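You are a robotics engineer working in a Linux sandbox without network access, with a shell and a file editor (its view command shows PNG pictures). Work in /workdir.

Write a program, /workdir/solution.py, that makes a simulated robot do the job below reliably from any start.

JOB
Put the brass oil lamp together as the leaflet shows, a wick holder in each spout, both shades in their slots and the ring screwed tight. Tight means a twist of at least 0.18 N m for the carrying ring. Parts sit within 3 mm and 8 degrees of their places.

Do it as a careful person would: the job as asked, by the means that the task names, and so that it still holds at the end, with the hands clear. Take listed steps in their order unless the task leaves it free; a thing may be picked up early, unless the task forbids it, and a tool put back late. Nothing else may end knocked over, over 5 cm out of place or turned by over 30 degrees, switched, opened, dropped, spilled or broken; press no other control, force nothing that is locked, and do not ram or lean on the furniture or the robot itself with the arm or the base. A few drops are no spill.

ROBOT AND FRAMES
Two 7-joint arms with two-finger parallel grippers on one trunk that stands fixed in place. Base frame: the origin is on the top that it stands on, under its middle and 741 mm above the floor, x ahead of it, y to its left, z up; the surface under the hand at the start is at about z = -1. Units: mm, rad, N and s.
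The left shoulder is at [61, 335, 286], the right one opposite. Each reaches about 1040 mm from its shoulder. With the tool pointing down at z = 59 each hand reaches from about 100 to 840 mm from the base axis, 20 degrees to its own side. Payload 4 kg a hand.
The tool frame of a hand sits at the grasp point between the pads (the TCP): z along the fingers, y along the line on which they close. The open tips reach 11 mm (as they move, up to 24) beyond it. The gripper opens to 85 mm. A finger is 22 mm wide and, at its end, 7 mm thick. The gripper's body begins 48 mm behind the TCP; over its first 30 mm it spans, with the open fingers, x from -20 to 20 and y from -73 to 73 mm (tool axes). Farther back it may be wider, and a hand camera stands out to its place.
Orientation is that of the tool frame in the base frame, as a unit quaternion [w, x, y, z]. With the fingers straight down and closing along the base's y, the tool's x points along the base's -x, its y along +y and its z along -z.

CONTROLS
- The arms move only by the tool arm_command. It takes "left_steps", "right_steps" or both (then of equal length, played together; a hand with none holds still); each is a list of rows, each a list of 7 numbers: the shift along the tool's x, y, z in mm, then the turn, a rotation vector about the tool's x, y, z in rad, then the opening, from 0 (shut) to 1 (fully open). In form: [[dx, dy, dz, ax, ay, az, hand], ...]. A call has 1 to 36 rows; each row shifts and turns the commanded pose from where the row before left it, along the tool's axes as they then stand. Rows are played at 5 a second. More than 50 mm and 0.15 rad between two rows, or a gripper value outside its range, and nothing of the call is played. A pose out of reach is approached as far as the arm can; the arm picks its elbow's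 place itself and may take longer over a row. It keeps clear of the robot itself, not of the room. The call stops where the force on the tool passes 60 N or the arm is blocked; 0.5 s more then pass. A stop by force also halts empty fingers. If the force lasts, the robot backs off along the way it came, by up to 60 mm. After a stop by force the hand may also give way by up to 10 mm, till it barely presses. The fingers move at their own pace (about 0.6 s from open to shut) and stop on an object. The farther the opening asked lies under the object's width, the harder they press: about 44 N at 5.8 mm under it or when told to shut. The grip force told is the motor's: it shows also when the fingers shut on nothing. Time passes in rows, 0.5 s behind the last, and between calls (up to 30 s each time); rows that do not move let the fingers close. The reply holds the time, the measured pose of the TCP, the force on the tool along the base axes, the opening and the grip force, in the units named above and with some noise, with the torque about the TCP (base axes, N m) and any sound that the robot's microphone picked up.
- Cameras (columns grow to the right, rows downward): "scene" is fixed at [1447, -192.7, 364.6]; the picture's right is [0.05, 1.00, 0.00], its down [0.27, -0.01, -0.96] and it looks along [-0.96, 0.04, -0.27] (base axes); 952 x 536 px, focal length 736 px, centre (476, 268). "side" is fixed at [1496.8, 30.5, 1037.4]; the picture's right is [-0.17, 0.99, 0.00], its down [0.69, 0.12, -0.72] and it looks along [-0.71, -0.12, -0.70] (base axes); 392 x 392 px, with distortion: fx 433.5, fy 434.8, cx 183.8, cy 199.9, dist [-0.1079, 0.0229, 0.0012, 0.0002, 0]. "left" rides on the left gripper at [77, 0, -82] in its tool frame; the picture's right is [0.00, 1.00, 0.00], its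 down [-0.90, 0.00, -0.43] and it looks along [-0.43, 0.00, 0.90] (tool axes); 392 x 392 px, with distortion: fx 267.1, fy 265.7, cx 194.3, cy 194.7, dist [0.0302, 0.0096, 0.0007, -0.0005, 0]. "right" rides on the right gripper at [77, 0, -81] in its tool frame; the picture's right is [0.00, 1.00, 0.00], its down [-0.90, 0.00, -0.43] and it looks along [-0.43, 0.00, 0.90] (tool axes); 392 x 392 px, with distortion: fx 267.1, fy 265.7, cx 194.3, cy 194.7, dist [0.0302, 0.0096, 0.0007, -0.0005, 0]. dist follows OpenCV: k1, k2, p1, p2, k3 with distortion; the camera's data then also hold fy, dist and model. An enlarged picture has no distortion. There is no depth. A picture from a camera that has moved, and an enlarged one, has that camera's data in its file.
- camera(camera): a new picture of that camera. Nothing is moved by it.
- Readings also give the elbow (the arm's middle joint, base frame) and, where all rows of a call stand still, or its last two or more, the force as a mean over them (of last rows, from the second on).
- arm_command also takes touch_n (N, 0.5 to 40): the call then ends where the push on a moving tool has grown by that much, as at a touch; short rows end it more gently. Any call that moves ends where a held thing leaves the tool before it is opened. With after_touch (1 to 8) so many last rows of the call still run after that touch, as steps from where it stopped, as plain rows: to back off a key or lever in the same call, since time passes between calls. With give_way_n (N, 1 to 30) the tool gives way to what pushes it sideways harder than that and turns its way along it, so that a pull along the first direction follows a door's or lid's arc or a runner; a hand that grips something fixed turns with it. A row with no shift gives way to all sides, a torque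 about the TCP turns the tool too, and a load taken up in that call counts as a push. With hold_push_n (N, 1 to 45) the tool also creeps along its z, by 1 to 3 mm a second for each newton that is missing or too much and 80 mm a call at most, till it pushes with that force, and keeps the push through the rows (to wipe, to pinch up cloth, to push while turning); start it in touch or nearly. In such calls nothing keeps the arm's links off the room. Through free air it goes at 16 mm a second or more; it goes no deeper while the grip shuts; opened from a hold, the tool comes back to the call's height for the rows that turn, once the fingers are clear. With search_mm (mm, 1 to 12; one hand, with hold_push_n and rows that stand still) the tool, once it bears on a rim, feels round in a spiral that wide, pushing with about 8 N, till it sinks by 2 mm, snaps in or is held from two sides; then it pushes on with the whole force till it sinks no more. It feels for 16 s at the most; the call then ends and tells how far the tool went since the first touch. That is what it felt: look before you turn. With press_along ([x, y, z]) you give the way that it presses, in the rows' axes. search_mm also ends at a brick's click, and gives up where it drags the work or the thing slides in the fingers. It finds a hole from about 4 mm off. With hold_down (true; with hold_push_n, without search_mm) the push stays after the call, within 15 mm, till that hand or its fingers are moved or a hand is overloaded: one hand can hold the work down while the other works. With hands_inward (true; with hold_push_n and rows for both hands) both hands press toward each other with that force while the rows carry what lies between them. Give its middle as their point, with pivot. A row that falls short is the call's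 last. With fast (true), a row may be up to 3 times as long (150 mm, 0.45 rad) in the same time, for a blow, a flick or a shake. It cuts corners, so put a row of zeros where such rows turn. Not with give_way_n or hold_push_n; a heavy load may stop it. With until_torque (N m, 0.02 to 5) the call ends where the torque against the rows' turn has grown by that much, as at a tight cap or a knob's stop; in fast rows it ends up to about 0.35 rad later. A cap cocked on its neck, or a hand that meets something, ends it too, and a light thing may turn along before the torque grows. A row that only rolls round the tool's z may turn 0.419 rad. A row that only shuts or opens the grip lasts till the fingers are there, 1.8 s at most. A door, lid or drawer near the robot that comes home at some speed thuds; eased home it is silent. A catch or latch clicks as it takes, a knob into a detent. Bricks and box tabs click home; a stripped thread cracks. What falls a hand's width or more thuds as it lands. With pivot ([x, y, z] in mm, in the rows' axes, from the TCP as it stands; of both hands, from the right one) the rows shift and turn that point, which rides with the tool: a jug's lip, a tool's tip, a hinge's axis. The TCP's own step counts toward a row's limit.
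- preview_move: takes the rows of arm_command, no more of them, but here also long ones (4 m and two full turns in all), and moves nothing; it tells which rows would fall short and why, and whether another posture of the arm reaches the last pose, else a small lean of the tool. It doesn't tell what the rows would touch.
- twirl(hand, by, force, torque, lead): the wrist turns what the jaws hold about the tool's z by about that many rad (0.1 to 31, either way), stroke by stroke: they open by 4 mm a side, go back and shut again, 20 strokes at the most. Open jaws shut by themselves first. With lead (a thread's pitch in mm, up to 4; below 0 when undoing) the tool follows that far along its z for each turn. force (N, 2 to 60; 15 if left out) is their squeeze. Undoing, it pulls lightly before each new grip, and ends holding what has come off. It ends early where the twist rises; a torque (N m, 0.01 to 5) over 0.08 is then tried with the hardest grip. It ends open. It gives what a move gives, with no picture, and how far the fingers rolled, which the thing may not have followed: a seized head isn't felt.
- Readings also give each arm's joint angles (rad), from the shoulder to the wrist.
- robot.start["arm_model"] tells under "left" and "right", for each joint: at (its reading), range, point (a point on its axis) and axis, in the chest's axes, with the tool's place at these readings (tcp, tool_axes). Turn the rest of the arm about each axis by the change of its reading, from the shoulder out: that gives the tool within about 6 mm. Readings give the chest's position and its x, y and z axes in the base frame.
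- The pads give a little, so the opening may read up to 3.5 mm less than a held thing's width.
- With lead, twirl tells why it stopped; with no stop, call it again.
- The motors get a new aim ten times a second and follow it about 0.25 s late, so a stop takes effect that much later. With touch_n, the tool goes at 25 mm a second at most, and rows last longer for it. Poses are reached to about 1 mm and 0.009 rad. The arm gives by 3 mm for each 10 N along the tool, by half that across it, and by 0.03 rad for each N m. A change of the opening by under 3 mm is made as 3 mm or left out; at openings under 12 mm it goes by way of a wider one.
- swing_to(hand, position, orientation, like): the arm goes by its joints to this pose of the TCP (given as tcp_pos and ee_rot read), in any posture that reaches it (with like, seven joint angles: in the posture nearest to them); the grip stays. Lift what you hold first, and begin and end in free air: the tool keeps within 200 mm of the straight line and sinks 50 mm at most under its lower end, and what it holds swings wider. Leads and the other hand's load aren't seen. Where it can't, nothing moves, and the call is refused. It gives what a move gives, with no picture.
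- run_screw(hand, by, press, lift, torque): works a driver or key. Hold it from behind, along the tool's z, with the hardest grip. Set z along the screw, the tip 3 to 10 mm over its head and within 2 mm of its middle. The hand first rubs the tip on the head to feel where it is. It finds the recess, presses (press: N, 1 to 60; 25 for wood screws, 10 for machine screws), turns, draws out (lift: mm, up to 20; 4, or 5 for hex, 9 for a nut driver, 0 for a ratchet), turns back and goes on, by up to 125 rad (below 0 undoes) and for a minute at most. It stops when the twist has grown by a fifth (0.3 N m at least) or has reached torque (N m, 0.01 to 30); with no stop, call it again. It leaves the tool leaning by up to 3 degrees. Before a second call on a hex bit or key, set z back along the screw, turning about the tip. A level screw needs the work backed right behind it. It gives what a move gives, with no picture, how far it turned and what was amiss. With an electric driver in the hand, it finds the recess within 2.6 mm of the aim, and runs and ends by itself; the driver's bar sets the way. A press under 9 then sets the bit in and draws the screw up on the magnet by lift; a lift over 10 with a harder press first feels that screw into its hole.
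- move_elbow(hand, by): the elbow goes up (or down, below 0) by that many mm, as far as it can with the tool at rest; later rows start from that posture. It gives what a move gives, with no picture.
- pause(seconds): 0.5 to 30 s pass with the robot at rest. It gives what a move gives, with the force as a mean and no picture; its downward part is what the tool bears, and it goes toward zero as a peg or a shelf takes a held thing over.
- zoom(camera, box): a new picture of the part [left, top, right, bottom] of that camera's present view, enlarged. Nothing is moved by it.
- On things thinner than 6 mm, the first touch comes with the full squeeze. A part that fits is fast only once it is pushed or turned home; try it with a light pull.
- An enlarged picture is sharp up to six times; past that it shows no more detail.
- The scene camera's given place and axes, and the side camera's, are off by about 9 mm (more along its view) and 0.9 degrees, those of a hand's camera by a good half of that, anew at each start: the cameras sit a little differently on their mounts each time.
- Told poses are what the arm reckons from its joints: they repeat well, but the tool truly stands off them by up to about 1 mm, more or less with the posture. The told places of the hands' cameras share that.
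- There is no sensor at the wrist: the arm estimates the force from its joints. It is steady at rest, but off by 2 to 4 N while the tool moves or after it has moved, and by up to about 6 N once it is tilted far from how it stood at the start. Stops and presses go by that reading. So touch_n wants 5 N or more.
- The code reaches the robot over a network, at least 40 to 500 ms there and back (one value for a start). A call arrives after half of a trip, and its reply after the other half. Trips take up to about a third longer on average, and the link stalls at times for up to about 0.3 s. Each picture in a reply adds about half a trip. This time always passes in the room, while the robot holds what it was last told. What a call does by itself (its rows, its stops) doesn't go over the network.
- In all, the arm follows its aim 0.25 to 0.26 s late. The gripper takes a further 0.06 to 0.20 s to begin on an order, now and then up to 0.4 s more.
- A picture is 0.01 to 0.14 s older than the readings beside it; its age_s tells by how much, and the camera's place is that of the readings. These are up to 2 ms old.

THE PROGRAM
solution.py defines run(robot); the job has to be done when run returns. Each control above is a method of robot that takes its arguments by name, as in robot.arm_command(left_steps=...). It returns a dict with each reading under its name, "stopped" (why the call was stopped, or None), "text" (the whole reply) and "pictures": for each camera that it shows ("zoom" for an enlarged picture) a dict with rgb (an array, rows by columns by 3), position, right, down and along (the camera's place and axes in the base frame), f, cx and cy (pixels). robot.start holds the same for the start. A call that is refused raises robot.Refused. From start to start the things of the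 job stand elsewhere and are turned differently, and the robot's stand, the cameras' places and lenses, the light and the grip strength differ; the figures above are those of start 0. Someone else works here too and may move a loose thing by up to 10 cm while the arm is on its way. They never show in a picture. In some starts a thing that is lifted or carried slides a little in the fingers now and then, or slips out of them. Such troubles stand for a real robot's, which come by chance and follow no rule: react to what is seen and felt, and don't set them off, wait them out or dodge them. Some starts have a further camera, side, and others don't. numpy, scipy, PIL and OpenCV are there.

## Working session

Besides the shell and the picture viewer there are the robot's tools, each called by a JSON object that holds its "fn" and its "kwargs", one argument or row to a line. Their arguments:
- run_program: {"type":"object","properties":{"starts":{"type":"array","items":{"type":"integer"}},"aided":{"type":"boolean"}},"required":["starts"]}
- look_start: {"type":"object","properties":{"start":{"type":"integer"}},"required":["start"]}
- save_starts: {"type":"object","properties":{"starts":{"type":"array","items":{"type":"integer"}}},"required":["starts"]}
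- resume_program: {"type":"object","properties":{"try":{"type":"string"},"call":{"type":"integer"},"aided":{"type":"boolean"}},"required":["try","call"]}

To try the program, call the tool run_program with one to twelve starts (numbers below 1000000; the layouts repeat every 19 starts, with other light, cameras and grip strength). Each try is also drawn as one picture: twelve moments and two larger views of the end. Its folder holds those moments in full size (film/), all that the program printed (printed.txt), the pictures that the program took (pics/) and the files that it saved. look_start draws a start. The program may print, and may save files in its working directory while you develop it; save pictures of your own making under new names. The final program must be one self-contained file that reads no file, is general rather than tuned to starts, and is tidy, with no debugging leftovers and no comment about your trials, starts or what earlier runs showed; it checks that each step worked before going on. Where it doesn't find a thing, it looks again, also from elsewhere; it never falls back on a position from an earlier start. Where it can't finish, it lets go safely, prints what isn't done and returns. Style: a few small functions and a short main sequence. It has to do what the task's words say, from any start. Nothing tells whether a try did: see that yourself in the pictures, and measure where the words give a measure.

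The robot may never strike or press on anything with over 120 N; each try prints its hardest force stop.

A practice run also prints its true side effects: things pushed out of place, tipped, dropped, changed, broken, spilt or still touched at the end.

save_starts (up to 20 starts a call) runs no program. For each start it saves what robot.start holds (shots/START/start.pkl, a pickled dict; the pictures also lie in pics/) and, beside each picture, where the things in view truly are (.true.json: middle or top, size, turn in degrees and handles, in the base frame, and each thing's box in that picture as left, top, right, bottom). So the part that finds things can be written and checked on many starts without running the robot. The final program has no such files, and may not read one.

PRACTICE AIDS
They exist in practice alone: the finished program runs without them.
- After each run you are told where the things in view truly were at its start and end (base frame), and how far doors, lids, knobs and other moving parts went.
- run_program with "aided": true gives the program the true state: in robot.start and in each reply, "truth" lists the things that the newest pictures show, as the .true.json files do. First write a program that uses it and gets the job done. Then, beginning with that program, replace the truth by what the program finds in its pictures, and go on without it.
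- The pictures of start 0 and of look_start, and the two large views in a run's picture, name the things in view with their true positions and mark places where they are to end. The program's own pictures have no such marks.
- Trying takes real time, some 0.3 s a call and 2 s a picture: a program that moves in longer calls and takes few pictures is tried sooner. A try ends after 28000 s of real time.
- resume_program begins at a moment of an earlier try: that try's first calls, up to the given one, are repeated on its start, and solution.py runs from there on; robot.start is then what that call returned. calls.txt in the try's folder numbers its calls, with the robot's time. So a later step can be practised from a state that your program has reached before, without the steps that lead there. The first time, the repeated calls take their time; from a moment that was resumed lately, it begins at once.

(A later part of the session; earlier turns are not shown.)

```bash
cd /workdir; cat src/4_bench.py
```

```text
# ---------------------------------------------------------------- what stands where

CELL = 5
CELLS = np.mgrid[-300:1100:CELL, -950:550:CELL, 0:1].transpose(1, 2, 3, 0)[:, :, 0].astype(float)
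LOOKOUTS = {"left": [(400, 100, 0, 20), (210, 190, 35, -5)],
            "right": [(330, -550, -40, 15), (650, -330, 0, 25), (450, -150, 0, 25), (210, -190, 0, -5)]}


class Bench:
    """The table, the loose parts on it, and the lamp as far as it is built; puzzles are places of unknown brass."""

    def __init__(self):
        self.table, self.loose, self.foot, self.fitted = -4.0, [], None, {}
        self.free, self.wood = np.zeros((2,) + CELLS.shape[:2], bool)
        self.failed_grasps, self.puzzles = [], []

    @property
    def lamp(self):
        return [self.foot, *self.fitted.values()] if self.foot else []

    @property
    def open_seats(self):
        return [seat for seat in STEPS if seat not in self.fitted]

    def spare(self, kind):
        return [part for part in self.loose if part.kind.name == kind.name]

    def missing(self, kind):
        return kind.count - len(self.spare(kind)) - sum(part.kind is kind for part in self.lamp)

    def carrier(self, seat):
        return next(part for part in self.lamp if part.kind is seat.carrier)

    def goal(self, seat):
        return self.carrier(seat).pose @ pose(seat.place)

    def lamp_kind(self):
        """The lamp as one thing to look for."""
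        placed = [(part.kind.shape, inv(self.foot.pose) @ part.pose) for part in self.lamp] or [(FOOT.shape, pose())]
        shape = Shape([apply(T, piece) for shape, T in placed for piece in shape.pieces])
        return Kind("lamp", shape, [], period=180)

    def move_lamp(self, change):
        for part in self.lamp:
            part.pose = change @ part.pose

    def note(self, part, picture):
        """Takes in a part that was just seen, in place of what was believed before."""
        if part.kind in KINDS:
            self.loose = [old for old in self.loose if norm((old.middle - part.middle)[:2]) > 12] + [part]
            if self.missing(part.kind) < 0:
                self.loose.remove(self.spare(part.kind)[0])
        elif self.foot:
            self.move_lamp(nearest_twin(part, self.foot.pose) @ inv(self.foot.pose))
        else:
            self.foot = Part(FOOT, Fit(FOOT.shape, part.pose, [picture], (2, 2, 4, 0.01, 0.01, 5)).pose)
            self.table = self.foot.pose[2, 3]

    def study(self, picture):
        scene = Scene(picture, self.table)
        self.loose = [part for part in self.loose if not scene.lacks(part)]
        scene.votes[scene.covered_by([part for part in self.loose if part.examined])] = 0
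        for patch in scene.strangers(self.loose + self.lamp):
            for part in scene.parts_in(patch, KINDS + [self.lamp_kind()]):
                self.note(part, picture)

    def chart(self, scene):
        picture = scene.picture
        for layer, mask, height in ((self.free, picture.colours.table, 0), (self.wood, picture.colours.wood, WOOD_HEIGHT)):
            pixels = picture.project(CELLS + (self.table + height) * UP)
            layer |= picture.holds(pixels) & (sample(np.float32(mask & ~scene.hidden), pixels) > 0.5)

    def look_around(self, hand):
        """Takes an overview from where the hand is, and a closer picture of all that is new in it."""
        scene = Scene(hand.picture(), self.table)
        self.chart(scene)
        self.loose = [part for part in self.loose if not scene.lacks(part)]
        for patch in scene.strangers(self.loose + self.lamp):
            place = scene.place_of(patch, self.table + 15)
            if scene.covered_by(self.loose + self.lamp)[patch].mean() < 0.95 and norm(place) < 1100:
                self.study(hand.picture(place, 125))
                unknown = patch & scene.picture.colours.brass & ~grown(scene.covered_by(self.loose + self.lamp), 2)
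                self.puzzles += [scene.place_of(rest, self.table + 15) for rest in patches(unknown, 90 * scene.scale ** 2)]

    def fixtures(self):
        """Points on the wooden blocks, and on a box around the leaflet: the one large thing that is not the lamp."""
        top = np.zeros(self.free.shape, np.uint8)
        fill(top, [np.argwhere(opened(self.free, 3))[:, ::-1]])
        taken = (top > 0) & ~self.free
        tall = large(opened(taken, 40 / CELL), 25000 / CELL ** 2)
        blocks = grown(opened(taken & self.wood, 1), 2) & taken
        wall = CELLS[tall & grown(~tall, 1)][::2]
        points = [CELLS[blocks] + WOOD_HEIGHT * UP, CELLS[::4, ::4][tall[::4, ::4]] + LEAFLET_HEIGHT * UP]
        return np.vstack(points + [wall + z * UP for z in range(LEAFLET_HEIGHT, 0, -25)]) + self.table * UP


def nearest_twin(part, like):
    """Of the poses that the part may as well be said to have, the one that is turned most like the given."""
    change = inv(part.pose) @ like
    spin = np.degrees(np.arctan2(change[1, 0] - change[0, 1], change[0, 0] + change[1, 1]))
    return part.pose @ turned("z", 180 * round(spin / 180) if part.kind.period == 180 else spin)


# ---------------------------------------------------------------- planning

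LEAST_GAP, ROUTE_GAP, JAW_PLAY, LEAST_TILT, MOST_TILT = 1.5, 24, 13, -62, 72


def lowest(boxes, T):
    reach = np.minimum((boxes[:, 0:6:2] + boxes[:, 6:]) * T[2, :3], (boxes[:, 1:6:2] - boxes[:, 6:]) * T[2, :3])
    return T[2, 3] + (reach.sum(1) - boxes[:, 6]).min()


def gap(boxes, T, points):
    """The distance, up to 30, between the points and rounded boxes that are mirrored in y."""
    low, high, rounding = boxes[:, 0:6:2], boxes[:, 1:6:2], boxes[:, 6:]
    local = (points - T[:3, 3]) @ T[:3, :3]
    x, y, z = local.T
    np.abs(y, out=y)
    (x0, _, z0), (x1, y1, z1) = low.min(0) - 30, high.max(0) + 30
    near = local[(y < y1) & (x > x0) & (x < x1) & (z > z0) & (z < z1), None]
    outside = np.maximum(np.maximum(low + rounding - near, near - high + rounding), 0)
    return (np.sqrt(np.einsum("pbk,pbk->pb", outside, outside)) - rounding.T).min(initial=30)


@dataclass(eq=False)
class Hold:
    """A hand's hold on a part; `tool` is the tool's pose in the part's frame."""
    kind: Kind
    tool: np.ndarray
    width: float
    cost: float = 0


class Room:
    """All that a hand has to keep clear of."""

    def __init__(self, bench, without=None):
        parts = [apply(part.pose, part.kind.shape.skin(5)) for part in bench.loose + bench.lamp if part is not without]
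        self.table, self.points = bench.table, np.vstack([bench.fixtures(), TRUNK.skin(10), *parts])
        self.tree = cKDTree(self.points)

    def clearance(self, hand, T, opening, load=None):
        boxes = hand_boxes(opening)
        elbow = hand.elbow_at(T)
        arm = np.linspace([hand.wrist_at(T), (hand.shoulder + elbow) / 2], elbow, 6)
        gaps = [gap(boxes, T, self.points), lowest(boxes[2:], T) - self.table - 4,
                self.tree.query(arm, distance_upper_bound=90)[0].min() - 60]
        if load:
            gaps.append(gap(load.kind.shape.bounds, T @ inv(load.tool), self.points))
            gaps.append(lowest(load.kind.shape.bounds, T @ inv(load.tool)) - self.table)
        return min(gaps)

    def effort(self, hand, T, opening, depth=0):
        """How hard it is to take or leave a part with the tool at T; infinite where it cannot be done."""
        if not LEAST_TILT < angles_of(T)[1] < MOST_TILT:
            return np.inf
        hover, lifted, _ = approach(T)
        stops = [T, shifted(T, (depth + 15) * UP), shifted(T, depth / 2 * UP), (hover + lifted) / 2, hover]
        total = max(hand.strain(stop) for stop in (stops[0], stops[1], hover))
        for stop in stops:
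            if total < np.inf:
                clearance = self.clearance(hand, stop, opening)
                total += 6 / clearance if clearance > LEAST_GAP else np.inf
        return total

    def obstruction(self, eye, part):
        """How far other things reach into the cone of sight from the eye to a part."""
        shares = np.linspace(0.12, 0.9, 30)
        beside = self.tree.query(part.middle + shares[:, None] * (eye - part.middle))[0]
        return (min(part.kind.shape.radius, 30) * (1 - shares) + 3 - beside).max(initial=0)

    def routes(self, hand, start, end, opening, load=None, margin=ROUTE_GAP):
        """Clear ways between two tool poses that go no higher than they have to, the plainest first."""
        shares = np.linspace(0, 1, 31)[:, None]
        angles = Rotation.from_matrix([start[:3, :3], end[:3, :3]]).as_euler("ZYX", degrees=True)
        headings = [hand.bearing_at(T) + hand.twist_at(T) for T in (start, end)]
        turn, ahead = headings[1] - headings[0], (end - start)[:3, 3] * [1, 1, 0]
        turn = wrapped(turn) if abs(wrapped(turn)) < 30 else turn
        aside = np.cross(UP, ahead) / max(norm(ahead), 1) * np.sin(np.pi * shares)
        at_start, at_end = (self.clearance(hand, T, opening, load) - 0.5 for T in (start, end))
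        gaps = np.minimum(np.minimum(at_start + 80 * shares, at_end + 80 * shares[::-1]), margin)[:, 0]
        for bulge, swing in itertools.product((0, 100, -100, 200, -200), (turn, turn - np.copysign(360, turn))):
            if abs(swing) <= max(abs(turn), 270):
                turns = turned("ZYX", angles[0] + shares * [swing, *wrapped(angles[1] - angles[0])[1:]])
                way = pose(start[:3, 3] + shares * ahead + bulge * aside) @ turns
                way[1:, 2, 3] = min(start[2, 3], end[2, 3]) if load else np.linspace(start, end, 31)[1:, 2, 3]
                way[-1] = end
                if self.lift_clear(hand, way, gaps, opening, load):
                    yield [*way[::3], end]

    def lift_clear(self, hand, way, gaps, opening, load):
        """Lifts the poses of a way, without dips, until each has its gap; tells whether that could be done."""
        def is_clear(T, least):
            in_reach = hand.strain(T) < np.inf or hand.strain(way[0]) > 8
            return in_reach and self.clearance(hand, T, opening, load) >= least

        for T, least in zip(way[1:-1], gaps[1:-1]):
            while not is_clear(T, least):
                T[2, 3] += 20
                if T[2, 3] > SAFE_HEIGHT + 40:
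                    return False
        heights = ndimage.maximum_filter1d(way[:, 2, 3], 5)
        way[:, 2, 3] = np.minimum(np.maximum.accumulate(heights), np.maximum.accumulate(heights[::-1])[::-1])
        way[:, 2, 3] = np.interp(range(len(way)), range(0, len(way), 3), way[::3, 2, 3])
        return all(is_clear(T, min(least, 12)) for T, least in zip(way[1:-1], gaps[1:-1]))


def approach(T):
    """The way in to a part: from behind, along the fingers, and last straight down."""
    lifted = shifted(T, 15 * UP)
    return [lifted @ pose((0, 0, -60)), lifted, T]


def deepest_hold(room, part, grip, tilt):
    """The hold that has the part as deep in the fingers as the table, its neighbours and its seat allow, if any."""
    plumb, turn = (turned("x", grip.roll) @ attitude(grip.heading, angle) for angle in (0, tilt))
    aim = plumb if grip.roll else turn
    twin = min(part.kind.twins(part.pose), key=lambda T: abs((T @ aim)[2, 1]) + (T @ aim)[2, 2])
    slant, snug, wide = angles_of(twin @ turn)[1], hand_boxes(grip.width + 3), hand_boxes(grip.width + JAW_PLAY)
    if not (LEAST_TILT < slant < MOST_TILT and is_level(part.kind, twin @ turn)):
        return None
    keep_off = np.vstack([part.kind.shape.skin(5)] + [SPOUT_RIM] * (part.kind is WICK and not grip.roll))
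    around = room.points[[] if part.is_upright() else room.tree.query_ball_point(part.middle, 70)]
    for bite, corner in itertools.product(np.arange(grip.bite, grip.least_bite - 0.1, -0.5), (1, 0.5, 0, -0.5)):
        touch = (corner * np.clip(slant / 30, -1, 1) * min(bite - 11, 0), 0, tip_depth(grip.width) - bite)
        tool = pose(grip.height * UP) @ turn @ inv(pose(touch))
        if (lowest(snug, twin @ tool) > room.table + grip.tip_gap and gap(snug, tool, keep_off) > 0
                and gap(wide, twin @ tool, around) > LEAST_GAP):
            return Hold(part.kind, tool, grip.width, abs(tilt - grip.tilt) / 10 + (grip.bite - bite) / 10 + grip.cost)
    return None


def holds(room, part):
    """The holds that a part allows as it rests."""
    def is_worth_trying(grip, tilt):
        if part.is_upright():
            return tilt >= -20 and (tilt % 10 == 0 or abs(tilt - grip.tilt) <= 10)
        return tilt % 15 == 0 or not grip.roll

    tries = itertools.product(part.kind.grips, range(-180, 180, 5))
    return filter(None, (deepest_hold(room, part, grip, tilt) for grip, tilt in tries if is_worth_trying(grip, tilt)))


def is_level(kind, T):
    """Whether both fingers of a tool at T are low enough for that kind of part."""
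    return abs(T[2, 1]) < {BEAM_ON_EDGE: 0.8, SHADE: 0.65}.get(kind, 0.25)


def stations(room, hand, hold, poses, depth=0):
    """The few easiest of these poses of a part, well apart, as (effort, pose) pairs."""
    chosen = []
    rated = [(room.effort(hand, T @ hold.tool, hold.width + JAW_PLAY, depth), T) for T in poses
             if is_level(hold.kind, T @ hold.tool) and lowest(hand_boxes(hold.width), T @ hold.tool) > room.table - 2]
    for effort, T in sorted(rated, key=first):
        if effort < np.inf and all(angle_between(T, other) > 25 for _, other in chosen):
            chosen.append((effort, T))
    return chosen[:5]


@dataclass(eq=False)
class Plan:
    """How a hand brings a part from one pose to another: onto a seat, or else onto the table."""
    hand: Hand
    hold: Hold
    part: Part
    start: np.ndarray
    goal: np.ndarray
    seat: Seat
    cost: float


def plans(bench, hands, part, goals, seat=None, surcharge=0):
    """Ways to bring a part to one of the goals in one hold; the ring's seat needs a hold that can spin it."""
    def drawbacks(hand, T):
        failures = sum(norm((T - old)[:3, 3]) < 15 and angle_between(T, old) < 20 for old in bench.failed_grasps)
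        hidden = room.obstruction((approach(T)[0] @ hand.mount)[:3, 3], part)
        return 4 * failures + hidden + angle_between(hand.at, T) / 240

    room, found = Room(bench, without=part), []
    for hold, hand in itertools.product(holds(room, part), hands):
        cannot_spin = seat and part.kind is RING and lean_of(hold.tool) < 179
        if cannot_spin or not any(is_level(part.kind, goal @ hold.tool) for goal in goals):
            continue
        starts = stations(room, hand, hold, part.kind.twins(part.pose))
        ends = stations(room, hand, hold, goals, seat.depth if seat else 0) if starts else []
        for taking, start in starts:
            cost = surcharge + hold.cost + taking + drawbacks(hand, start @ hold.tool)
            found += [Plan(hand, hold, part, start, goal, seat, cost + leaving + angle_between(start, goal) / 120)
                      for leaving, goal in ends]
    return found


def free_spots(bench, hands, part):
    """Roomy places on the table that both hands can reach, the best first."""
    free = bench.free.copy()
    for other in bench.loose + bench.lamp[:1]:
        free &= norm((CELLS - other.middle)[..., :2], axis=2) > min(other.kind.shape.radius, 100)
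    space = ndimage.distance_transform_edt(free)[::4, ::4] * CELL
    rated, spots = [], []
    for spot, around in zip(CELLS[::4, ::4].reshape(-1, 3), space.ravel()):
        if around > part.kind.shape.radius + 5 and spot[0] > 150:
            strain = sum(min(hand.strain(shifted(attitude(0, 0), spot + 100 * UP)), 8) for hand in hands)
            rated.append((strain + 200 / around + norm(spot - part.middle) / 200, spot))
    for _, spot in sorted(rated, key=first):
        if all(norm(spot - other) > 70 for other in spots):
            spots.append(spot)
    return spots[:5]


def resting_poses(bench, kind, turn, spot):
    """The poses of a part that is so turned on a spot of the table, facing all ways."""
    resting = Part(kind, turn).moved_to(np.zeros(3)).set_on(bench.table)
    return pose(spot) @ turned("z", np.arange(0, 360, 15)[:, None]) @ resting.pose


def plans_to_stand(bench, hands, part, spots):
    """Ways to stand a part upright on one of the spots; one that is on its edge is leaned past its balance."""
    turn = pose()
    if part.is_on_edge():
        facing = np.degrees(np.arctan2(part.pose[0, 1], part.pose[1, 1]))
        turn = turned("zx", [facing, 25 if part.kind is SHADE else 52]) @ part.pose
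    elif part.kind is SHADE:
        return []
    return [plan for spot in spots for plan in plans(bench, hands, part, resting_poses(bench, part.kind, turn, spot))]


def plans_to_fit(bench, hands, part, seat):
    return plans(bench, hands, part, seat.kind.twins(bench.goal(seat)), seat) if part.kind is seat.kind else []


def plans_to_lay(bench, hands, part, spots, seat):
    """Ways to lay a part down anew, such that it is easy to fit or to stand up from there."""
    rated = []
    for spot in spots:
        for T in resting_poses(bench, part.kind, turned("x", part.kind.leans[1]), spot)[::2]:
            laid = Part(part.kind, T)
            onward = plans_to_fit(bench, hands, laid, seat) + plans_to_stand(bench, hands, laid, [spot])
            rated.append((min((plan.cost for plan in onward), default=50), T))
    return [plan for cost, T in sorted(rated, key=first)[:20]
            for plan in plans(bench, hands, part, part.kind.twins(T), surcharge=cost - min(map(first, rated)))]


def choices(bench, hands, seat):
    """Lists of plans that help to fill a seat, the most direct first."""
    spare = bench.spare(seat.kind)
    for part in spare:
        yield plans_to_fit(bench, hands, part, seat)
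    neighbours = [(norm(part.middle - spare[0].middle) - part.kind.shape.radius, part)
                  for part in bench.loose if part not in spare]
    for part in spare + [part for distance, part in sorted(neighbours, key=first) if distance < 70]:
        spots = free_spots(bench, hands, part)
        yield plans_to_stand(bench, hands, part, spots)
        if not part.is_upright() and len(part.kind.leans) > 1:
            yield plans_to_lay(bench, hands, part, spots, seat)
```

```bash
cd /workdir; sed -n 1,300p src/5_job.py
```

```text
# ---------------------------------------------------------------- moving about

def travel(bench, hand, end):
    room = Room(bench)
    ways = (way for margin in (ROUTE_GAP, 10) for way in room.routes(hand, hand.at, end, hand.opening, hand.load, margin))
    way = next((way for way in ways if hand.can_go(*way)), None)
    if not way:
        raise Setback(f"the {hand.side} hand finds no way")
    hand.follow(way)


def ease(bench, hand):
    """Takes the arm a little away from its limits."""
    def clearance(T):
        return room.clearance(hand, T, hand.opening, hand.load)

    room, start = Room(bench), hand.at
    steps = start @ pose(RANDOM.normal(0, 25, (100, 3))) @ turned("y", RANDOM.normal(0, 10, (100, 1)))
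    for T in sorted(steps, key=lambda T: min(hand.strain(T), 20) + abs(angles_of(T)[1]) / 10 - T[2, 3] / 50):
        if min(clearance(T), clearance((start + T) / 2)) >= min(clearance(start), 10) and hand.can_go(T):
            hand.go(T, stride=15)
            break
    hand.raise_elbow()


def rise(bench, hand):
    """Takes the hand up above all things; as far as the arm needs, also more upright and toward its resting place."""
    for _ in range(6):
        start, (heading, tilt) = hand.at, angles_of(hand.at)
        for inward, upright in sorted(itertools.product((0, 0.15, 0.3, 0.6, 1), (0, 0.5, 1)), key=sum):
            x, y, _ = start[:3, 3] + inward * (hand.rest - start)[:3, 3]
            end = shifted(attitude(heading, tilt * (1 - upright)), (x, y, SAFE_HEIGHT - 20))
            if not hand.is_up() and hand.strain(end) < np.inf:
                with contextlib.suppress(Setback):
                    travel(bench, hand, end)
        if hand.is_up():
            return
        ease(bench, hand)
    raise Setback(f"the {hand.side} hand is boxed in")


def look_down(bench, hand):
    rise(bench, hand)
    hand.set_opening(FULL_OPENING)
    bench.look_around(hand)


def park(bench, hand):
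    if not hand.is_parked():
        rise(bench, hand)
        if not hand.swing(hand.rest):
            travel(bench, hand, hand.rest)


def wake(hand):
    """Brings a hand to its resting place and calibrates its camera."""
    for inward in (0, 40, 80):
        top = shifted(hand.at, (-inward, 0, SAFE_HEIGHT - hand.at[2, 3]))
        if hand.can_go(top) and hand.go(top):
            break
    if not hand.swing(hand.rest):
        hand.move(hand.rest)
    for spin in (25, -50, 25):
        if hand.calibrate():
            break
        hand.move(hand.at @ turned("z", spin))


def survey(bench, hands, scatter):
    """Looks over the whole table; with scatter, from other places than the last time."""
    for hand, other in (hands, hands[::-1]):
        park(bench, other)
        park(bench, hand)
        hand.opening = FULL_OPENING
        for lookout in LOOKOUTS[hand.side]:
            x, y, heading, tilt = lookout + scatter * RANDOM.uniform(-1, 1, 4) * [50, 100, 30, 5]
            with contextlib.suppress(Setback):
                hand.move(shifted(attitude(heading, tilt), (x, y, SAFE_HEIGHT)))
                bench.look_around(hand)


def feel_table(bench, hands):
    """Measures the table's height by a light touch on a free spot."""
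    spots = free_spots(bench, hands, Part(BALL, bench.foot.pose))
    for (other, hand), spot in itertools.product((hands, hands[::-1]), spots):
        above = shifted(attitude(0, 0), spot + (bench.table + tip_depth(0) + 10) * UP)
        with contextlib.suppress(Setback):
            park(bench, other)
            hand.set_opening(0)
            travel(bench, hand, above)
            hand.go(shifted(above, -20 * UP), stride=1, touch_n=7)
            error = hand.at[2, 3] - tip_depth(0) - bench.table
            hand.move(shifted(above, 60 * UP))
            if abs(error) < 7:
                bench.table += error
                bench.loose = [part.set_on(bench.table) for part in bench.loose]
                bench.move_lamp(pose(error * UP))
                return


def viewpoints(bench, hand, place):
    """Takes the open hand to one spot after another around a place, and yields at each."""
    for spot in circle(130, SAFE_HEIGHT - 20, 7)[[0, 2, 4, 6, 1, 3, 5]] + place * [1, 1, 0]:
        try:
            travel(bench, hand, shifted(attitude(hand.bearing_at(pose(spot)), 15), spot))
        except Setback:
            continue
        hand.set_opening(FULL_OPENING)
        yield


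def examine(bench, hands, kind, place):
    """Looks at a place from several sides to find how a part lies there, which one picture may not tell."""
    above = shifted(attitude(0, 0), place + 300 * UP)
    hand, other = sorted(hands, key=lambda hand: hand.strain(above) + hand.is_parked())
    believed = [part for part in bench.loose if norm(part.middle - place) < 20]
    park(bench, other)
    scenes = []
    for _ in itertools.islice(viewpoints(bench, hand, place), 3):
        picture = hand.picture(place, kind.shape.radius + 45)
        picture.screens += [part.solid for part in bench.loose + bench.lamp if part not in believed]
        scenes.append(Scene(picture, bench.table))
    match, found = locate(kind, scenes, place, [part.pose for part in believed]) if len(scenes) > 1 else (0, None)
    if match > 0.6:
        bench.loose = [part for part in bench.loose if part not in believed]
        bench.loose.append(Part(kind, found.settled(bench.table).pose, examined=True))


def pose_in_seat(bench, hand, seat):
    """How the seat's part stands, if the camera sees it in its place, give or take its own and its carrier's play."""
    part, axis = bench.fitted[seat], bench.foot.pose
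    picture = hand.picture(part.middle, min(part.kind.shape.radius, 70) + 20)
    picture.screens += [other.solid for other in bench.lamp if other is not part]
    seen, whole = (len(outline(picture, *part.solid, screens)[0]) for screens in (picture.screens, []))
    guesses = [axis @ turned("z", play) @ inv(axis) @ part.pose for play in (0, 0, 0, -3, 3, -6, 6)]
    guesses += [part.pose @ turned("x", lean) for lean in (-6, -6, 6, 6) if part.kind is SHADE]
    fit = best_of(Fit(part.kind.shape, guess, [picture], (1.5, 1.5, 1, 2, 2, 3)) for guess in guesses)
    is_there = (seen > max(0.3 * whole, 25) and fit.quality > 0.65
                and lean_of(fit.pose) < 10 and norm(apply(fit.pose - fit.guess, part.kind.shape.middle)) < 5
                and (part.kind is not WICK or picture.cotton_at(fit.pose) > 0.5))
    return fit.pose if is_there else None


def sits(bench, hand, seat):
    """Whether the camera, from where it is, sees the seat's part in its place; a shade has to show its face."""
    eye = apply(inv(bench.goal(seat)), (hand.at @ hand.mount)[:3, 3])
    return (seat.kind is not SHADE or abs(eye[1]) > 0.2 * norm(eye)) and pose_in_seat(bench, hand, seat) is not None


def inspect(bench, hand, seats):
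    """Looks at these seats, if need be from all around, and counts just those as done whose parts are seen there."""
    for seat in seats:
        bench.fitted.setdefault(seat, Part(seat.kind, bench.goal(seat)))
    for _ in itertools.chain([None], viewpoints(bench, hand, bench.foot.middle)):
        seats = [seat for seat in seats if not sits(bench, hand, seat)]
        if not seats:
            break
    for seat in seats:
        del bench.fitted[seat]


# ---------------------------------------------------------------- taking and placing

def way_in(bench, plan):
    """The way to the part, if the arm can play that and all the rest of the plan."""
    hand, hold, opening = plan.hand, plan.hold, plan.hold.width + JAW_PLAY
    taking, leaving = approach(plan.start @ hold.tool), approach(plan.goal @ hold.tool)
    above = shifted(leaving[2], (plan.seat.depth + 15 if plan.seat else 20) * UP)
    ways = itertools.islice(Room(bench).routes(hand, hand.at, taking[0], opening), 3)
    way = next((way for way in ways if hand.can_go(*way, *taking[1:])), None)
    carries = itertools.islice(Room(bench, plan.part).routes(hand, taking[0], above, hold.width, hold), 3)
    if way and any(hand.can_go(*way, taking[2], *carry, *leaving[::-1]) for carry in carries):
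        return way
    return None


def set_out(bench, hands, options):
    """Brings a hand before the part by the easiest of the plans that works, and gives that plan, if any."""
    options = sorted(options, key=lambda plan: plan.cost)
    for _ in range(min(len(options), 20)):
        plan = options.pop(0)
        hand = plan.hand
        park(bench, hands[hand is hands[0]])
        way = way_in(bench, plan)
        if not way and not hand.is_parked():
            park(bench, hand)
            way = way_in(bench, plan)
        if way:
            hand.opening = plan.hold.width + JAW_PLAY
            hand.follow(way)
            return plan
        options.sort(key=lambda other: other.hand is hand and angle_between(other.start, plan.start) < 20
                     and abs(angles_of(other.hold.tool)[1] - angles_of(plan.hold.tool)[1]) < 15)
    return None


def is_holding(hand):
    return hand.load is not None and abs(hand.reading("grip_width") - hand.load.width) < min(3, hand.load.width / 2)


def take(bench, plan):
    """Looks at the part once more, grips it and lifts it."""
    hand, hold, part = plan.hand, plan.hold, plan.part
    bench.failed_grasps.append(plan.start @ hold.tool)
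    picture = hand.picture(part.middle, part.kind.shape.radius + 45)
    bench.study(picture)
    seen = [other for other in bench.spare(part.kind) if norm(other.middle - part.middle) < 15]
    if not seen:
        raise Setback(f"the {part.kind.name} is no longer there")
    match, part = Scene(picture, bench.table).judge(seen[0].settled(bench.table))
    bench.loose.remove(seen[0])
    if match < 0.55 or angle_between(nearest_twin(part, plan.start), plan.start) > 15:
        raise Setback(f"the {part.kind.name} is not as it was")
    plan.start = nearest_twin(part, plan.start)
    hover, lifted, grasp = approach(plan.start @ hold.tool)
    hand.move(hover, (hover + lifted) / 2, stride=20)
    if not (hand.can_go(grasp) and hand.go(lifted, grasp, stride=5, touch_n=8)):
        if norm((hand.at - grasp)[:3, 3]) > 3:
            hand.move(hover, stride=15)
            raise Setback(f"the hand did not get to the {part.kind.name}")
        hand.go(shifted(hand.at, 1.5 * UP))
    hand.set_opening(0)
    hand.load, hold.tool = hold, inv(plan.start) @ hand.at
    if is_holding(hand):
        hand.go(shifted(hand.at, 15 * UP), hover, stride=12)
    elif part.kind is BEAM and 10 < hand.reading("grip_width") < 14:
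        bench.loose.append(Part(BEAM_ON_EDGE, plan.start))
    if not is_holding(hand):
        raise Setback(f"the {part.kind.name} is not in the hand")
    bench.failed_grasps.pop()


def let_go(hand):
    """Opens the hand and draws it back."""
    hand.set_opening(hand.load.width + JAW_PLAY)
    hand.load = None
    hover, lifted, _ = approach(hand.at)
    hand.move(lifted, hover, stride=15)


def held_part(hand):
    return Part(hand.load.kind, hand.at @ inv(hand.load.tool))


def look_in_hand(hand):
    """Measures how the part sits in the fingers."""
    if not is_holding(hand):
        raise Setback(f"the {hand.load.kind.name} has slipped out")
    part, axes = held_part(hand), hand.at[:3, :3]
    picture = hand.picture(part.middle, min(part.kind.shape.radius, 55) + 10)
    steady = best_of(Fit(*part.solid, [picture], (1.5, 1, 0.7, 0.5, 0.5, 0.5), axes) for _ in range(2))
    slid = best_of(Fit(*part.solid, [picture], (4, 1, 4, 2, 6, 2), axes) for _ in range(5))
    fit = slid if slid.quality > steady.quality + (0.15 if part.kind is SHADE else 0.06) else steady
    hand.load.tool = inv(nearest_twin(Part(part.kind, fit.pose), part.pose)) @ hand.at


def peeking_pose(bench, hand, seat, goal):
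    """A tool pose near the seat from which the camera sees past the held part to where it has to go in."""
    room, hold, grip = Room(bench), hand.load, fingers(hand.load.width)
    above = shifted(goal, (seat.depth + 15) * UP) @ hold.tool
    heights = (0, ROD_SHOULDER - ROD_TOP) if seat.carrier is FOOT else (0,)
    mouth = goal[:3, 3] + np.vstack([circle(10, seat.depth + height, 12) for height in heights])
    rated = []
    for back, side, up in itertools.product(range(0, 70, 12), (0, -15, 15, -30, 30), (0, 20, 40)):
        T = shifted(above, apply(turned("z", angles_of(above)[0]), (-back, side, up)))
        screens = [(hold.kind.shape, T @ inv(hold.tool)), (grip, T)]
        hidden = np.any([shape.hides(at, mouth, (T @ hand.mount)[:3, 3]) for shape, at in screens], axis=0)
        rated.append((300 * hidden.mean() + norm([back, side, up]) + hand.strain(T), T))
    clear = (T for _, T in sorted(rated, key=first) if room.clearance(hand, T, hold.width, hold) > 5)
    return next(clear, above)


def look_at_seat(bench, hand, seat):
    """Measures where the part that carries the seat stands now."""
    carrier = bench.carrier(seat)
    picture = hand.picture(apply(bench.goal(seat), (seat.depth - 8) * UP), 25 if seat.carrier is FOOT else 45)
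    picture.screens += [part.solid for part in [held_part(hand)] + bench.lamp if part is not carrier]
    if seat.carrier is FOOT:
        turn_known = any(part.kind is BEAM for part in bench.lamp)
        yaws, play = ((0, 0, 0, -3, 3), 2) if turn_known else ((0, 0, *range(0, 180, 15)), 6)
        fit = best_of(Fit(ROD, carrier.pose @ turned("z", yaw), [picture], (2, 2, 0.3, 0.2, 0.2, play)) for yaw in yaws)
    else:
        fit = best_of(Fit(*carrier.solid, [picture], (2, 2, 0.3, 0.3, 0.3, 4)) for _ in range(5))
    if fit.quality < 0.5:
        raise Setback("the lamp is not where it was")
    found = nearest_twin(Part(carrier.kind, fit.pose), carrier.pose)
    mouth, ahead = apply(found, seat.place + seat.depth * UP), found[:2, 0]
    if seat.carrier is FOOT and bench.fitted and angle_between(found, carrier.pose) < 8:
        ahead = ahead + carrier.pose[:2, 0]  # the bar is too small for one look to tell its turn well
    found = turned("z", np.degrees(np.arctan2(ahead[1], ahead[0])))
    found[:3, 3] = [*(mouth - apply(found, seat.place))[:2], carrier.pose[2, 3]]
    beyond_play = angle_between(found, carrier.pose) > 7
    bench.move_lamp(found @ inv(carrier.pose) if beyond_play else pose((found - carrier.pose)[:3, 3]))
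    carrier.pose = found


def line_up(bench, hand, seat, like):
    """Brings the held part just above its seat, and gives the pose that it is to end in."""
```

```bash
cd /workdir; sed -n 301,530p src/5_job.py; cat dev.py inject.py; cat ev.sh ctx.sh
```

```text
    goal = nearest_twin(Part(seat.kind, bench.goal(seat)), like)
    travel(bench, hand, peeking_pose(bench, hand, seat, goal))
    look_in_hand(hand)
    look_at_seat(bench, hand, seat)
    goal = nearest_twin(Part(seat.kind, bench.goal(seat)), held_part(hand).pose)
    hand.settle(shifted(goal, (seat.depth + 6) * UP) @ hand.load.tool)
    return goal


def lower(hand, height, stride):
    """Lowers the held part straight to a height; tells whether it got there without a touch."""
    drop = held_part(hand).pose[2, 3] - height
    return drop < 0.5 or hand.go(shifted(hand.at, -drop * UP), stride=stride, touch_n=7)


def slide_home(hand, seat, goal, spiral):
    """Lowers the part onto its seat, feeling for the way where it catches; tells whether it got there."""
    bottom = goal[2, 3]
    stages = [(bottom + max(seat.depth - 22, 7), 2), (bottom + 7, 5), (bottom + seat.release, 1.5)]
    for _ in range(4):
        all(lower(hand, height, stride) for height, stride in stages)
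        caught_at = held_part(hand).pose[2, 3]
        if caught_at < bottom + seat.leeway or not is_holding(hand):
            break
        hand.stay(2, search_mm=spiral, hold_push_n=10, press_along=(-hand.at[2, :3]).tolist())
        if held_part(hand).pose[2, 3] > caught_at - 1.5:
            break
    return is_holding(hand) and held_part(hand).pose[2, 3] < bottom + seat.leeway


def straighten(bench, hand, seat, grasp):
    """Pinches a shade that leans in its slot, so that it stands upright."""
    hover, lifted, _ = approach(grasp)
    for _ in range(3):
        found = pose_in_seat(bench, hand, seat)
        if found is None or lean_of(found) < 3:
            break
        hand.set_opening(28)
        hand.move(lifted, grasp, stride=10, touch_n=8)
        hand.set_opening(0)
        hand.go(shifted(hand.at, -3 * UP), stride=1, touch_n=6)
        hand.set_opening(28)
        hand.move(lifted, hover, stride=15)


def put_down(bench, hand, goal):
    """Stands the held part on the table."""
    travel(bench, hand, shifted(goal, 20 * UP) @ hand.load.tool)
    look_in_hand(hand)
    hand.move(shifted(goal, 8 * UP) @ hand.load.tool, stride=10)
    lower(hand, goal[2, 3] - 3, 1.5)
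    bench.loose.append(Part(hand.load.kind, goal))
    let_go(hand)


def tip_over(bench, hand, goal):
    """Leans a part that stood on its edge so far on the table that it falls flat as the fingers draw back."""
    travel(bench, hand, shifted(goal, 20 * UP) @ hand.load.tool)
    lower(hand, goal[2, 3] - 3, 1.5)
    hand.set_opening(hand.load.width + 4)
    hand.load = None
    hand.move(hand.at @ pose((0, 0, -70)), stride=6)
    look_down(bench, hand)


def unload(bench, hand):
    """Frees the hand, leaving what it still holds on the table."""
    if is_holding(hand):
        kind, spots = hand.load.kind, free_spots(bench, [hand], held_part(hand))
        for lean, spot in itertools.product(kind.leans[:2], spots):
            goals = [twin for T in resting_poses(bench, kind, turned("x", lean), spot)
                     for twin in kind.twins(T)[:24 if lean else 1]]
            for _, goal in stations(Room(bench), hand, hand.load, goals) if is_holding(hand) else []:
                if is_holding(hand):
                    with contextlib.suppress(Setback):
                        put_down(bench, hand, goal)
    if hand.load and not is_holding(hand):
        let_go(hand)


# ---------------------------------------------------------------- the ring

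TIGHT = 0.27


def release_twist(hand):
    """Opens the hand, and gives the twist that it had on the ring until then."""
    hand.stay(2)
    twisting = hand.reading("moment")[2]
    hand.opening = 55
    hand.stay(6)
    return twisting - hand.reading("moment")[2]


def screw_tight(hand):
    """Turns the ring, which sits on the thread, by half turns; tells whether the twist shows that it is tight."""
    axis = hand.at[:3, 3] - 2 * UP
    for stroke in range(24):
        before = hand.at
        if hand.roll(hand.twist_at(before) + 95, hold_push_n=6 if stroke < 12 else 20, until_torque=0.33):
            axis[:2] = (before + hand.at)[:2, 3] / 2
        else:
            hand.roll(10)
        if release_twist(hand) > TIGHT:
            return True
        if hand.twist_at(hand.at) < -70:
            hand.roll(-180)
        hand.go(shifted(attitude(angles_of(hand.at)[0], 0), axis))
        hand.set_opening(0)
        if not is_holding(hand):
            break
    return False


# ---------------------------------------------------------------- the job

def fit_part(bench, plan):
    """Brings the held part to its seat and makes sure that it sits there."""
    hand, seat = plan.hand, plan.seat
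    for spiral in (2, 3.5, 5):
        goal = line_up(bench, hand, seat, plan.goal)
        if slide_home(hand, seat, goal, spiral) or not is_holding(hand):
            break
        hand.move(shifted(hand.at, (goal[2, 3] + seat.depth + 15 - held_part(hand).pose[2, 3]) * UP), stride=10)
    else:
        raise Setback(f"the {seat.kind.name} does not go home")
    tight = seat.kind is RING and is_holding(hand) and screw_tight(hand)
    bench.fitted[seat] = Part(seat.kind, pose(goal[:3, 3], held_part(hand).pose[:3, :3]) if tight else goal)
    by_faces, grasp = hand.load.width == SHADE.grips[0].width, hand.at
    let_go(hand)
    if by_faces:
        straighten(bench, hand, seat, grasp)
    if seat.kind is not RING:
        inspect(bench, hand, [seat])
    elif not tight:
        del bench.fitted[seat]
    if seat not in bench.fitted:
        raise Setback(f"the {seat.kind.name} does not sit in its place")


def advance(bench, hands, seat):
    """Fits a part to the seat if one can be brought there; else moves one, or its neighbour, to a better place."""
    for part in bench.spare(seat.kind):
        if not part.examined and (part.kind is SHADE or part.kind is WICK and not part.is_upright()):
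            examine(bench, hands, part.kind, part.middle)
    tries = (set_out(bench, hands, [plan for plan in options if plan.cost < limit])
             for limit in (30, np.inf) for options in choices(bench, hands, seat))
    plan = next(filter(None, tries), None)
    if not plan:
        raise Setback(f"the {seat.kind.name} cannot be taken where it is")
    take(bench, plan)
    if plan.seat:
        fit_part(bench, plan)
    elif Part(plan.part.kind, plan.goal).is_on_edge():
        tip_over(bench, plan.hand, plan.goal)
    else:
        put_down(bench, plan.hand, plan.goal)
    plan.hand.raise_elbow()


def recover(bench, hands):
    """Frees the hand that was at work, takes it up and looks how things stand now."""
    for hand in hands:
        with contextlib.suppress(Setback):
            unload(bench, hand)
        with contextlib.suppress(Setback):
            rise(bench, hand)
            if not hand.load and not hand.is_parked():
                look_down(bench, hand)


def work_on(bench, hands, seat, afresh):
    """One attempt at a step, or a new look over the table; then a check of what may have fallen off the lamp."""
    if any(hand.load for hand in hands):
        raise Setback("a hand is not free")
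    doubtful = []
    while bench.puzzles and not bench.spare(seat.kind):
        place = bench.puzzles.pop()
        if all(norm(place - other) > 30 for other in bench.puzzles + [part.middle for part in bench.loose]):
            examine(bench, hands, seat.kind, place)
    if afresh or not bench.spare(seat.kind):
        survey(bench, hands, scatter=1)
        doubtful = [seat] if bench.missing(seat.kind) and seat.kind is not RING else []
    else:
        advance(bench, hands, seat)
    if not bench.open_seats or any(hand.heard_fall for hand in hands):
        hands[0].heard_fall = hands[1].heard_fall = False
        doubtful += [seat for seat in bench.fitted if seat.carrier is not FOOT]
    inspect(bench, min(hands, key=Hand.is_parked), doubtful)


def prepare(bench, hands):
    """Calibrates the cameras, finds the parts and measures the table."""
    for hand in hands:
        wake(hand)
    for scatter in (0, 1, 1):
        if not bench.foot or any(map(bench.missing, KINDS)):
            survey(bench, hands, scatter)
    if not bench.foot:
        raise Setback("the lamp's foot is nowhere to be seen")
    feel_table(bench, hands)


def assemble(bench, hands):
    """Works on the first step that is not done, until all are or one has failed too often."""
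    attempts = collections.Counter()
    while bench.open_seats and attempts[bench.open_seats[0]] < 14:
        seat = bench.open_seats[0]
        attempts[seat] += 1
        try:
            work_on(bench, hands, seat, afresh=attempts[seat] % 4 == 0)
        except Setback as setback:
            print(f"Setback: {setback}.")
            recover(bench, hands)


def run(robot):
    hands, bench = [Hand(robot, "left"), Hand(robot, "right")], Bench()
    try:
        prepare(bench, hands)
        assemble(bench, hands)
        for hand in hands:
            park(bench, hand)
    except Setback as setback:
        print(f"Stopped: {setback}.")
    undone = ", ".join(seat.kind.name for seat in bench.open_seats)
    print(f"Not fitted: {undone}." if undone else "The lamp is put together.")


import pickle, time, builtins, traceback
np.set_printoptions(precision=2, suppress=True, linewidth=200)
LOG, T0 = [], time.time()
def print(*a):
    with open('out.txt', 'a') as f: builtins.print(*a, file=f)
    if str(a[0]).startswith(('Setback', 'Stopped', 'Not fitted', 'The lamp')): builtins.print(*a)
def show(T): return f"{T[:3,3]} {Rotation.from_matrix(T[:3,:3]).as_euler('ZYX',degrees=True)}"
_picture = Hand.picture
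def picture(self, *a, **k):
    p = _picture(self, *a, **k); p.n = len(LOG)
    LOG.append(dict(png=cv2.imencode('.png', p.rgb.astype(np.uint8))[1], f=p.f, cx=p.centre[0]+.5, cy=p.centre[1]+.5, eye=p.eye, at=self.at, side=self.side,
                    w=float(self.reading('grip_width')), q=self.reading('joint angles'), tag=traceback.extract_stack()[-2].name, t=self.reply['t'], fits=[], truth=self.robot.truth))
    return p
Hand.picture = picture
class Spy:
    def __init__(s, robot): s.robot, s.start, s.Refused, s.n, s.truth = robot, robot.start, robot.Refused, 0, None
    def __getattr__(s, name):
        def call(**k):
            s.n += 1
            try: r = getattr(s.robot, name)(**k)
            except s.Refused as e: print(f'#{s.n}', name, 'REFUSED', str(e)[:200]); raise
            if name == 'zoom': s.truth = r.get('truth')
            elif name == 'preview_move':
                if 'every row is in reach' not in r['text']: print(f'#{s.n} preview', len(list(k.values())[0]), r['text'][:230].replace('\n', ' '))
            else:
                h = k.get('hand') or ('left' if 'left_steps' in k else 'right')
                ex = [l[:260] for l in r['text'].split('\n') if not l.startswith(('t:', 'left_', 'right_', 'chest', 'hardest', 'stops so')) and 'joints allow' not in l]
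                T = pose(r[h+'_tcp_pos'], Rotation.from_quat(np.roll(r[h+'_ee_rot'], -1)).as_matrix())
                who = [f.name for f in traceback.extract_stack()[:-1] if f.name not in ('play', 'go', 'move')][-1]
                print(f'#{s.n} t{r["t"]}', who, h[0], show(T), 'w', r[h+'_grip_width'], 'F', r[h+'_ft_force'], 'Mz', r[h+'_moment'][2], 'q', np.round(r[h+'_joint angles'], 1), *ex)
            return r
        return call
_run = run
def run(robot):
    try: _run(Spy(robot))
    except Exception: print(traceback.format_exc()); builtins.print(traceback.format_exc()[-150:])
    finally:
        pickle.dump(LOG, open('log.pkl', 'wb')); print('real', round(time.time()-T0), 'cpu', round(time.process_time()))
_Fit = Fit.__init__
def _fit(self, shape, guess, pictures, *a, **k):
    _Fit(self, shape, guess, pictures, *a, **k)
    name = next((n for n, v in globals().items() if v is shape or isinstance(v, Kind) and v.shape is shape), None)
    if hasattr(pictures[0], 'n'): LOG[pictures[0].n]['fits'].append((name, self.pose, self.quality, guess))
Fit.__init__ = _fit
def safe(f, *a):
    try: return f and f(*a)
    except Exception as e: print('   hook error', repr(e))
def hook(name, before=None, after=None):
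    f = globals()[name]
    def g(*a, **k):
        s = safe(before, *a)
        try: r = f(*a, **k)
        except Setback as e: print('   !!', name, e); raise
        safe(after, r, s, *a)
        return r
    globals()[name] = g
def nearest_truth(hand, part):
    mid = apply(part.pose, part.kind.shape.bounds[0, 4:6].mean() * UP)
    ts = [t for t in hand.robot.truth or [] if part.kind.name in t['name']]
    if not ts: return ''
    t = min(ts, key=lambda t: norm(mid - t['centre']))
    return f"err {mid - t['centre']} true yaw {t['yaw']} tilt {t['tilt']}"
def quals(): return f"pic {len(LOG)-1} q {np.array([f[2] for f in LOG[-1]['fits']][-14:])}"
hook('survey', after=lambda r, s, b, h, *a: print('   table', round(b.table, 1), 'foot', b.foot and show(b.foot.pose), 'puzzles', np.round(b.puzzles).tolist(), 'missing', [k.name for k in KINDS if b.missing(k)], [(p.kind.name[:5], *p.middle[:2].round().astype(int).tolist(), round(lean_of(p.pose))) for p in b.loose]))
hook('advance', before=lambda b, h, seat: print('==', seat.kind.name, show(b.spare(seat.kind)[0].pose), 'cpu', round(time.process_time()), 'call', h[0].robot.n))
hook('examine', after=lambda r, s, b, h, k, p: print('   examined', k.name, p, b.loose[-1].examined and show(b.loose[-1].pose), nearest_truth(h[0], b.loose[-1]), 'pic', len(LOG) - 1))
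hook('locate', after=lambda r, s, k, sc, *a: print('   located', len(sc), round(r[0], 2), show(r[1].pose)))
hook('pose_in_seat', after=lambda r, s, b, h, seat: print('   sits', seat.kind.name, r is not None, show(inv(b.fitted[seat].pose) @ max(LOG[-1]['fits'], key=lambda f: f[2])[1]), nearest_truth(h, b.fitted[seat]), quals()))
hook('feel_table', before=lambda b, h: b.table, after=lambda r, s, b, h: print('   felt table', round(s, 1), '->', round(b.table, 1)))
hook('release_twist', after=lambda r, s, h: print('   twist', round(r, 2)))
hook('screw_tight', after=lambda r, s, h: print('   tight', r))
hook('set_out', before=lambda b, h, o: print('   plans', len(o)), after=lambda r, s, *a: r and print('   plan', r.part.kind.name, 'fit' if r.seat else 'aside', round(r.cost), r.hand.side, 'take', angles_of(r.start @ r.hold.tool), 'leave', angles_of(r.goal @ r.hold.tool), 'w', r.hold.width, inv(r.hold.tool)[:3, 3]))
hook('take', after=lambda r, s, b, plan: print('   took', show(plan.start), nearest_truth(plan.hand, Part(plan.part.kind, plan.start)), quals()))
def _inhand(r, s, hand):
    m = hand.load.kind.shape.middle; A, B = inv(s), inv(hand.load.tool)
    print('   in hand moved', apply(B, m) - apply(A, m), Rotation.from_matrix(B[:3, :3] @ A[:3, :3].T).as_rotvec(degrees=True), nearest_truth(hand, held_part(hand)), quals())
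hook('look_in_hand', before=lambda hand: hand.load.tool, after=_inhand)
hook('look_at_seat', before=lambda b, h, seat: b.goal(seat), after=lambda r, s, b, h, seat: print('   seat', show(b.goal(seat)), 'moved', (b.goal(seat) - s)[:2, 3], round(angle_between(s, b.goal(seat)), 1), nearest_truth(h, b.carrier(seat)), quals()))
hook('slide_home', after=lambda r, s, hand, seat, goal, sp: print('   home', r, (held_part(hand).pose - goal)[:3, 3]))

# practice only: lets parts fall after the lift, to exercise the recovery
_go, DROPPED = Hand.go, []
def go(self, *way, **k):
    global DICE
    if k.get('stride') == 12 and self.load:
        if 'DICE' not in globals(): DICE = np.random.default_rng(int(abs(self.robot.start['pictures']['scene']['position'][0]) * 100) + SEED)
        kind = self.load.kind
        if DROPPED.count(kind) < {SHADE: 3, WICK: 2}.get(kind, 1) and held_part(self).is_upright() and DICE.random() < CHANCE.get(kind.name, 0.0) and kind is not BEAM_ON_EDGE:
            DROPPED.append(kind); u = DICE.uniform(0.4, 1); T = way[0] * (1 - u) + way[1] * u
            if kind is BEAM and DICE.random() < 0.7 and T[1, 3] > -290 and T[0, 3] < 700: T = T @ inv(self.load.tool) @ turned('x', 50) @ self.load.tool
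            if self.can_go(way[0], T):
                _go(self, way[0], T, **k); print('   INJECT', kind.name)
                self.set_opening(self.load.width + 5); self.stay(2); self.set_opening(0)
                return False
    return _go(self, *way, **k)
Hand.go = go
SEED, CHANCE = 1, {'shade': 1, 'wick holder': 0.2}
# sh ev.sh RUN FROMPATTERN N [SKIP]: events only (no moves)
awk -v p="$2" 'index($0,p){f=1} f' runs/$1/out.txt | grep -vE "^#|^   plans|!! advance|^Setback" | tail -n +$((${4:-0}+1)) | head -$3 | sed -E 's/ +/ /g; s/\[ /[/g; s/ \]/]/g; s/([0-9]\.[0-9])[0-9]/\1/g; s/ cpu.*//; s/true yaw/y/; s/ tilt / t/' | cut -c1-${W:-150}
# sh ctx.sh RUN PATTERN BEFORE AFTER [MAX]: compact context of a pattern
grep -m ${5:-1} -B$3 -A$4 -E "$2" runs/$1/out.txt | sed -E 's/ +/ /g; s/\[ /[/g; s/ \]/]/g; s/; the commanded pose.*//; s/the force on the tool changed by as much as was asked/TOUCH/; s/ \((left|right) hand\)//; s/([0-9]\.[0-9])[0-9]/\1/g; s/ Mz [-.0-9]+ q \[[^]]*\]//' | cut -c1-${W:-200}
```

```bash
cd /workdir; W=170 sh ev.sh 018_start63 "== vase" 14; echo; sh ctx.sh 018_start63 "did not get through" 12 6
```

```text
== vase [578.1 -19.1 -7.4] [0. -0. -0.]
 plan vase fit 6 left take [-0. 55.] leave [-2.8 55.] w 39.4 [-17.2 -0. 19.8]
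 took [577.3 -19.2 -7.2] [0. -0. -0.] err [0.3 -1.2 -0.2] y -81.0 t0 pic 36 q [0.9]
 located 3 0.1 [357.3 -516.8 57.9] [146.4 20.1 167.4]
 examined vase [407.7 -530.0 7.7] False err [1.1 -0.6 -1.1] y 93.0 t90 pic 41
 located 3 0.1 [569.8 -623.8 -13.5] [-87.8 23.0 -50.4]
 examined vase [589.7 -635.3 7.7] False err [1.1 -0.6 -1.1] y 93.0 t90 pic 44
 located 3 0.3 [536.6 -450.5 17.6] [-15.4 56.3 114.5]
 examined vase [534.3 -456. 7.7] False err [1.1 -0.6 -1.1] y 93.0 t90 pic 47
 located 3 0.4 [403.4 -400.3 42.2] [-159.0 12.3 147.7]
 examined vase [377.2 -386.5 7.7] False err [1.1 -0.6 -1.1] y 93.0 t90 pic 50
 located 3 0.3 [651.2 -108.6 -10.8] [-108.6 -35.4 86.7]
 examined vase [655.6 -106.8 7.7] False err [1.1 -0.6 -1.1] y 93.0 t90 pic 53
 table -7.4 foot [364.6 -154.4 -7.4] [102.1 -0. -0.] puzzles [[399.0, -376.0, 8.0], [527.0, -465.0, 8.0], [599.0, -627.0, 8.0], [562.0, -693.0, 8.0]] missing ['vase'] [('

#72 t107.8 swing r [379.9 -560.6 379.4] [-30.0 0.0 -179.7] w 0.0 F [0.7, 0.2, 0.3]
#76 t112.1 follow l [423.7 387.1 307.4] [20.9 -16.4 179.8] w 52.4 F [1.5, -1.6, 0.7]
#78 t114.5 follow l [464.6 211.3 213.3] [11.9 -32.7 -179.9] w 52.4 F [-0.4, -1.2, 1.4]
#80 t116.9 follow l [508. 39. 119.5] [3.1 -49.5 179.6] w 52.4 F [-0.1, -1.8, 1.2]
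#82 t118.4 follow l [523. -19.1 67.5] [-0.5 -55.1 -179.4] w 52.4 F [0.2, -0.6, 1.9]
 plan vase fit 6 left take [-0. 55.] leave [-2.8 55.] w 39.4 [-17.2 -0. 19.8]
#85 t121.2 take l [545.7 -20.2 50.6] [0.2 -54.7 179.4] w 52.4 F [0.8, -0.1, 1.6]
#87 t124.3 take l [570.7 -19.2 18.1] [0.0 -55.2 179.8] w 52.4 F [0.1, -1.8, 0.3]
#88 t126.1 stay l [571.4 -19.2 18.4] [0.0 -55.2 179.8] w 39.2 F [0.7, -1.4, 0.8]
#89 t128.5 take l [521.8 -19.1 68.1] [-0.5 -55.1 -179.4] w 39.2 F [0.0, -1.3, 0.1]
 took [577.3 -19.2 -7.2] [0. -0. -0.] err [0.3 -1.2 -0.2] true yaw -81.0 tilt 0 pic 36 q [0.9]
#92 t131.2 follow l [446.8 -63.7 183.6] [-1.1 -54.9 -179.8] w 0.0 F [2.7, -0.8, 0.1] stopped in row 7: the held thing left the tool
 !! advance the left hand did not get through
Setback: the left hand did not get through.
#93 t132.5 stay l [446.8 -63.7 183.5] [-1.1 -55.0 -179.7] w 52.4 F [2.3, -1.3, 0.0]
#95 t134.8 let_go l [397.7 -62.7 232.6] [-1.1 -55.0 -179.7] w 52.4 F [1.2, -0.7, 1.0] heard: thud, thud, thud, thud
#98 t138.4 follow l [397.8 -63.1 360.3] [-1.1 -55.0 -179.7] w 52.4 F [0.7, -2.6, 1.9]
#99 t139.7 stay l [397.8 -63.1 360.1] [-1.1 -55.0 -179.7] w 85.1 F [0.6, -2.7, 1.9]
#102 t147.8 swing l [380. 559.4 380.4] [30.1 0.1 -179.7] w 85.1 F [-1.3, -1.4, 1.4]
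```

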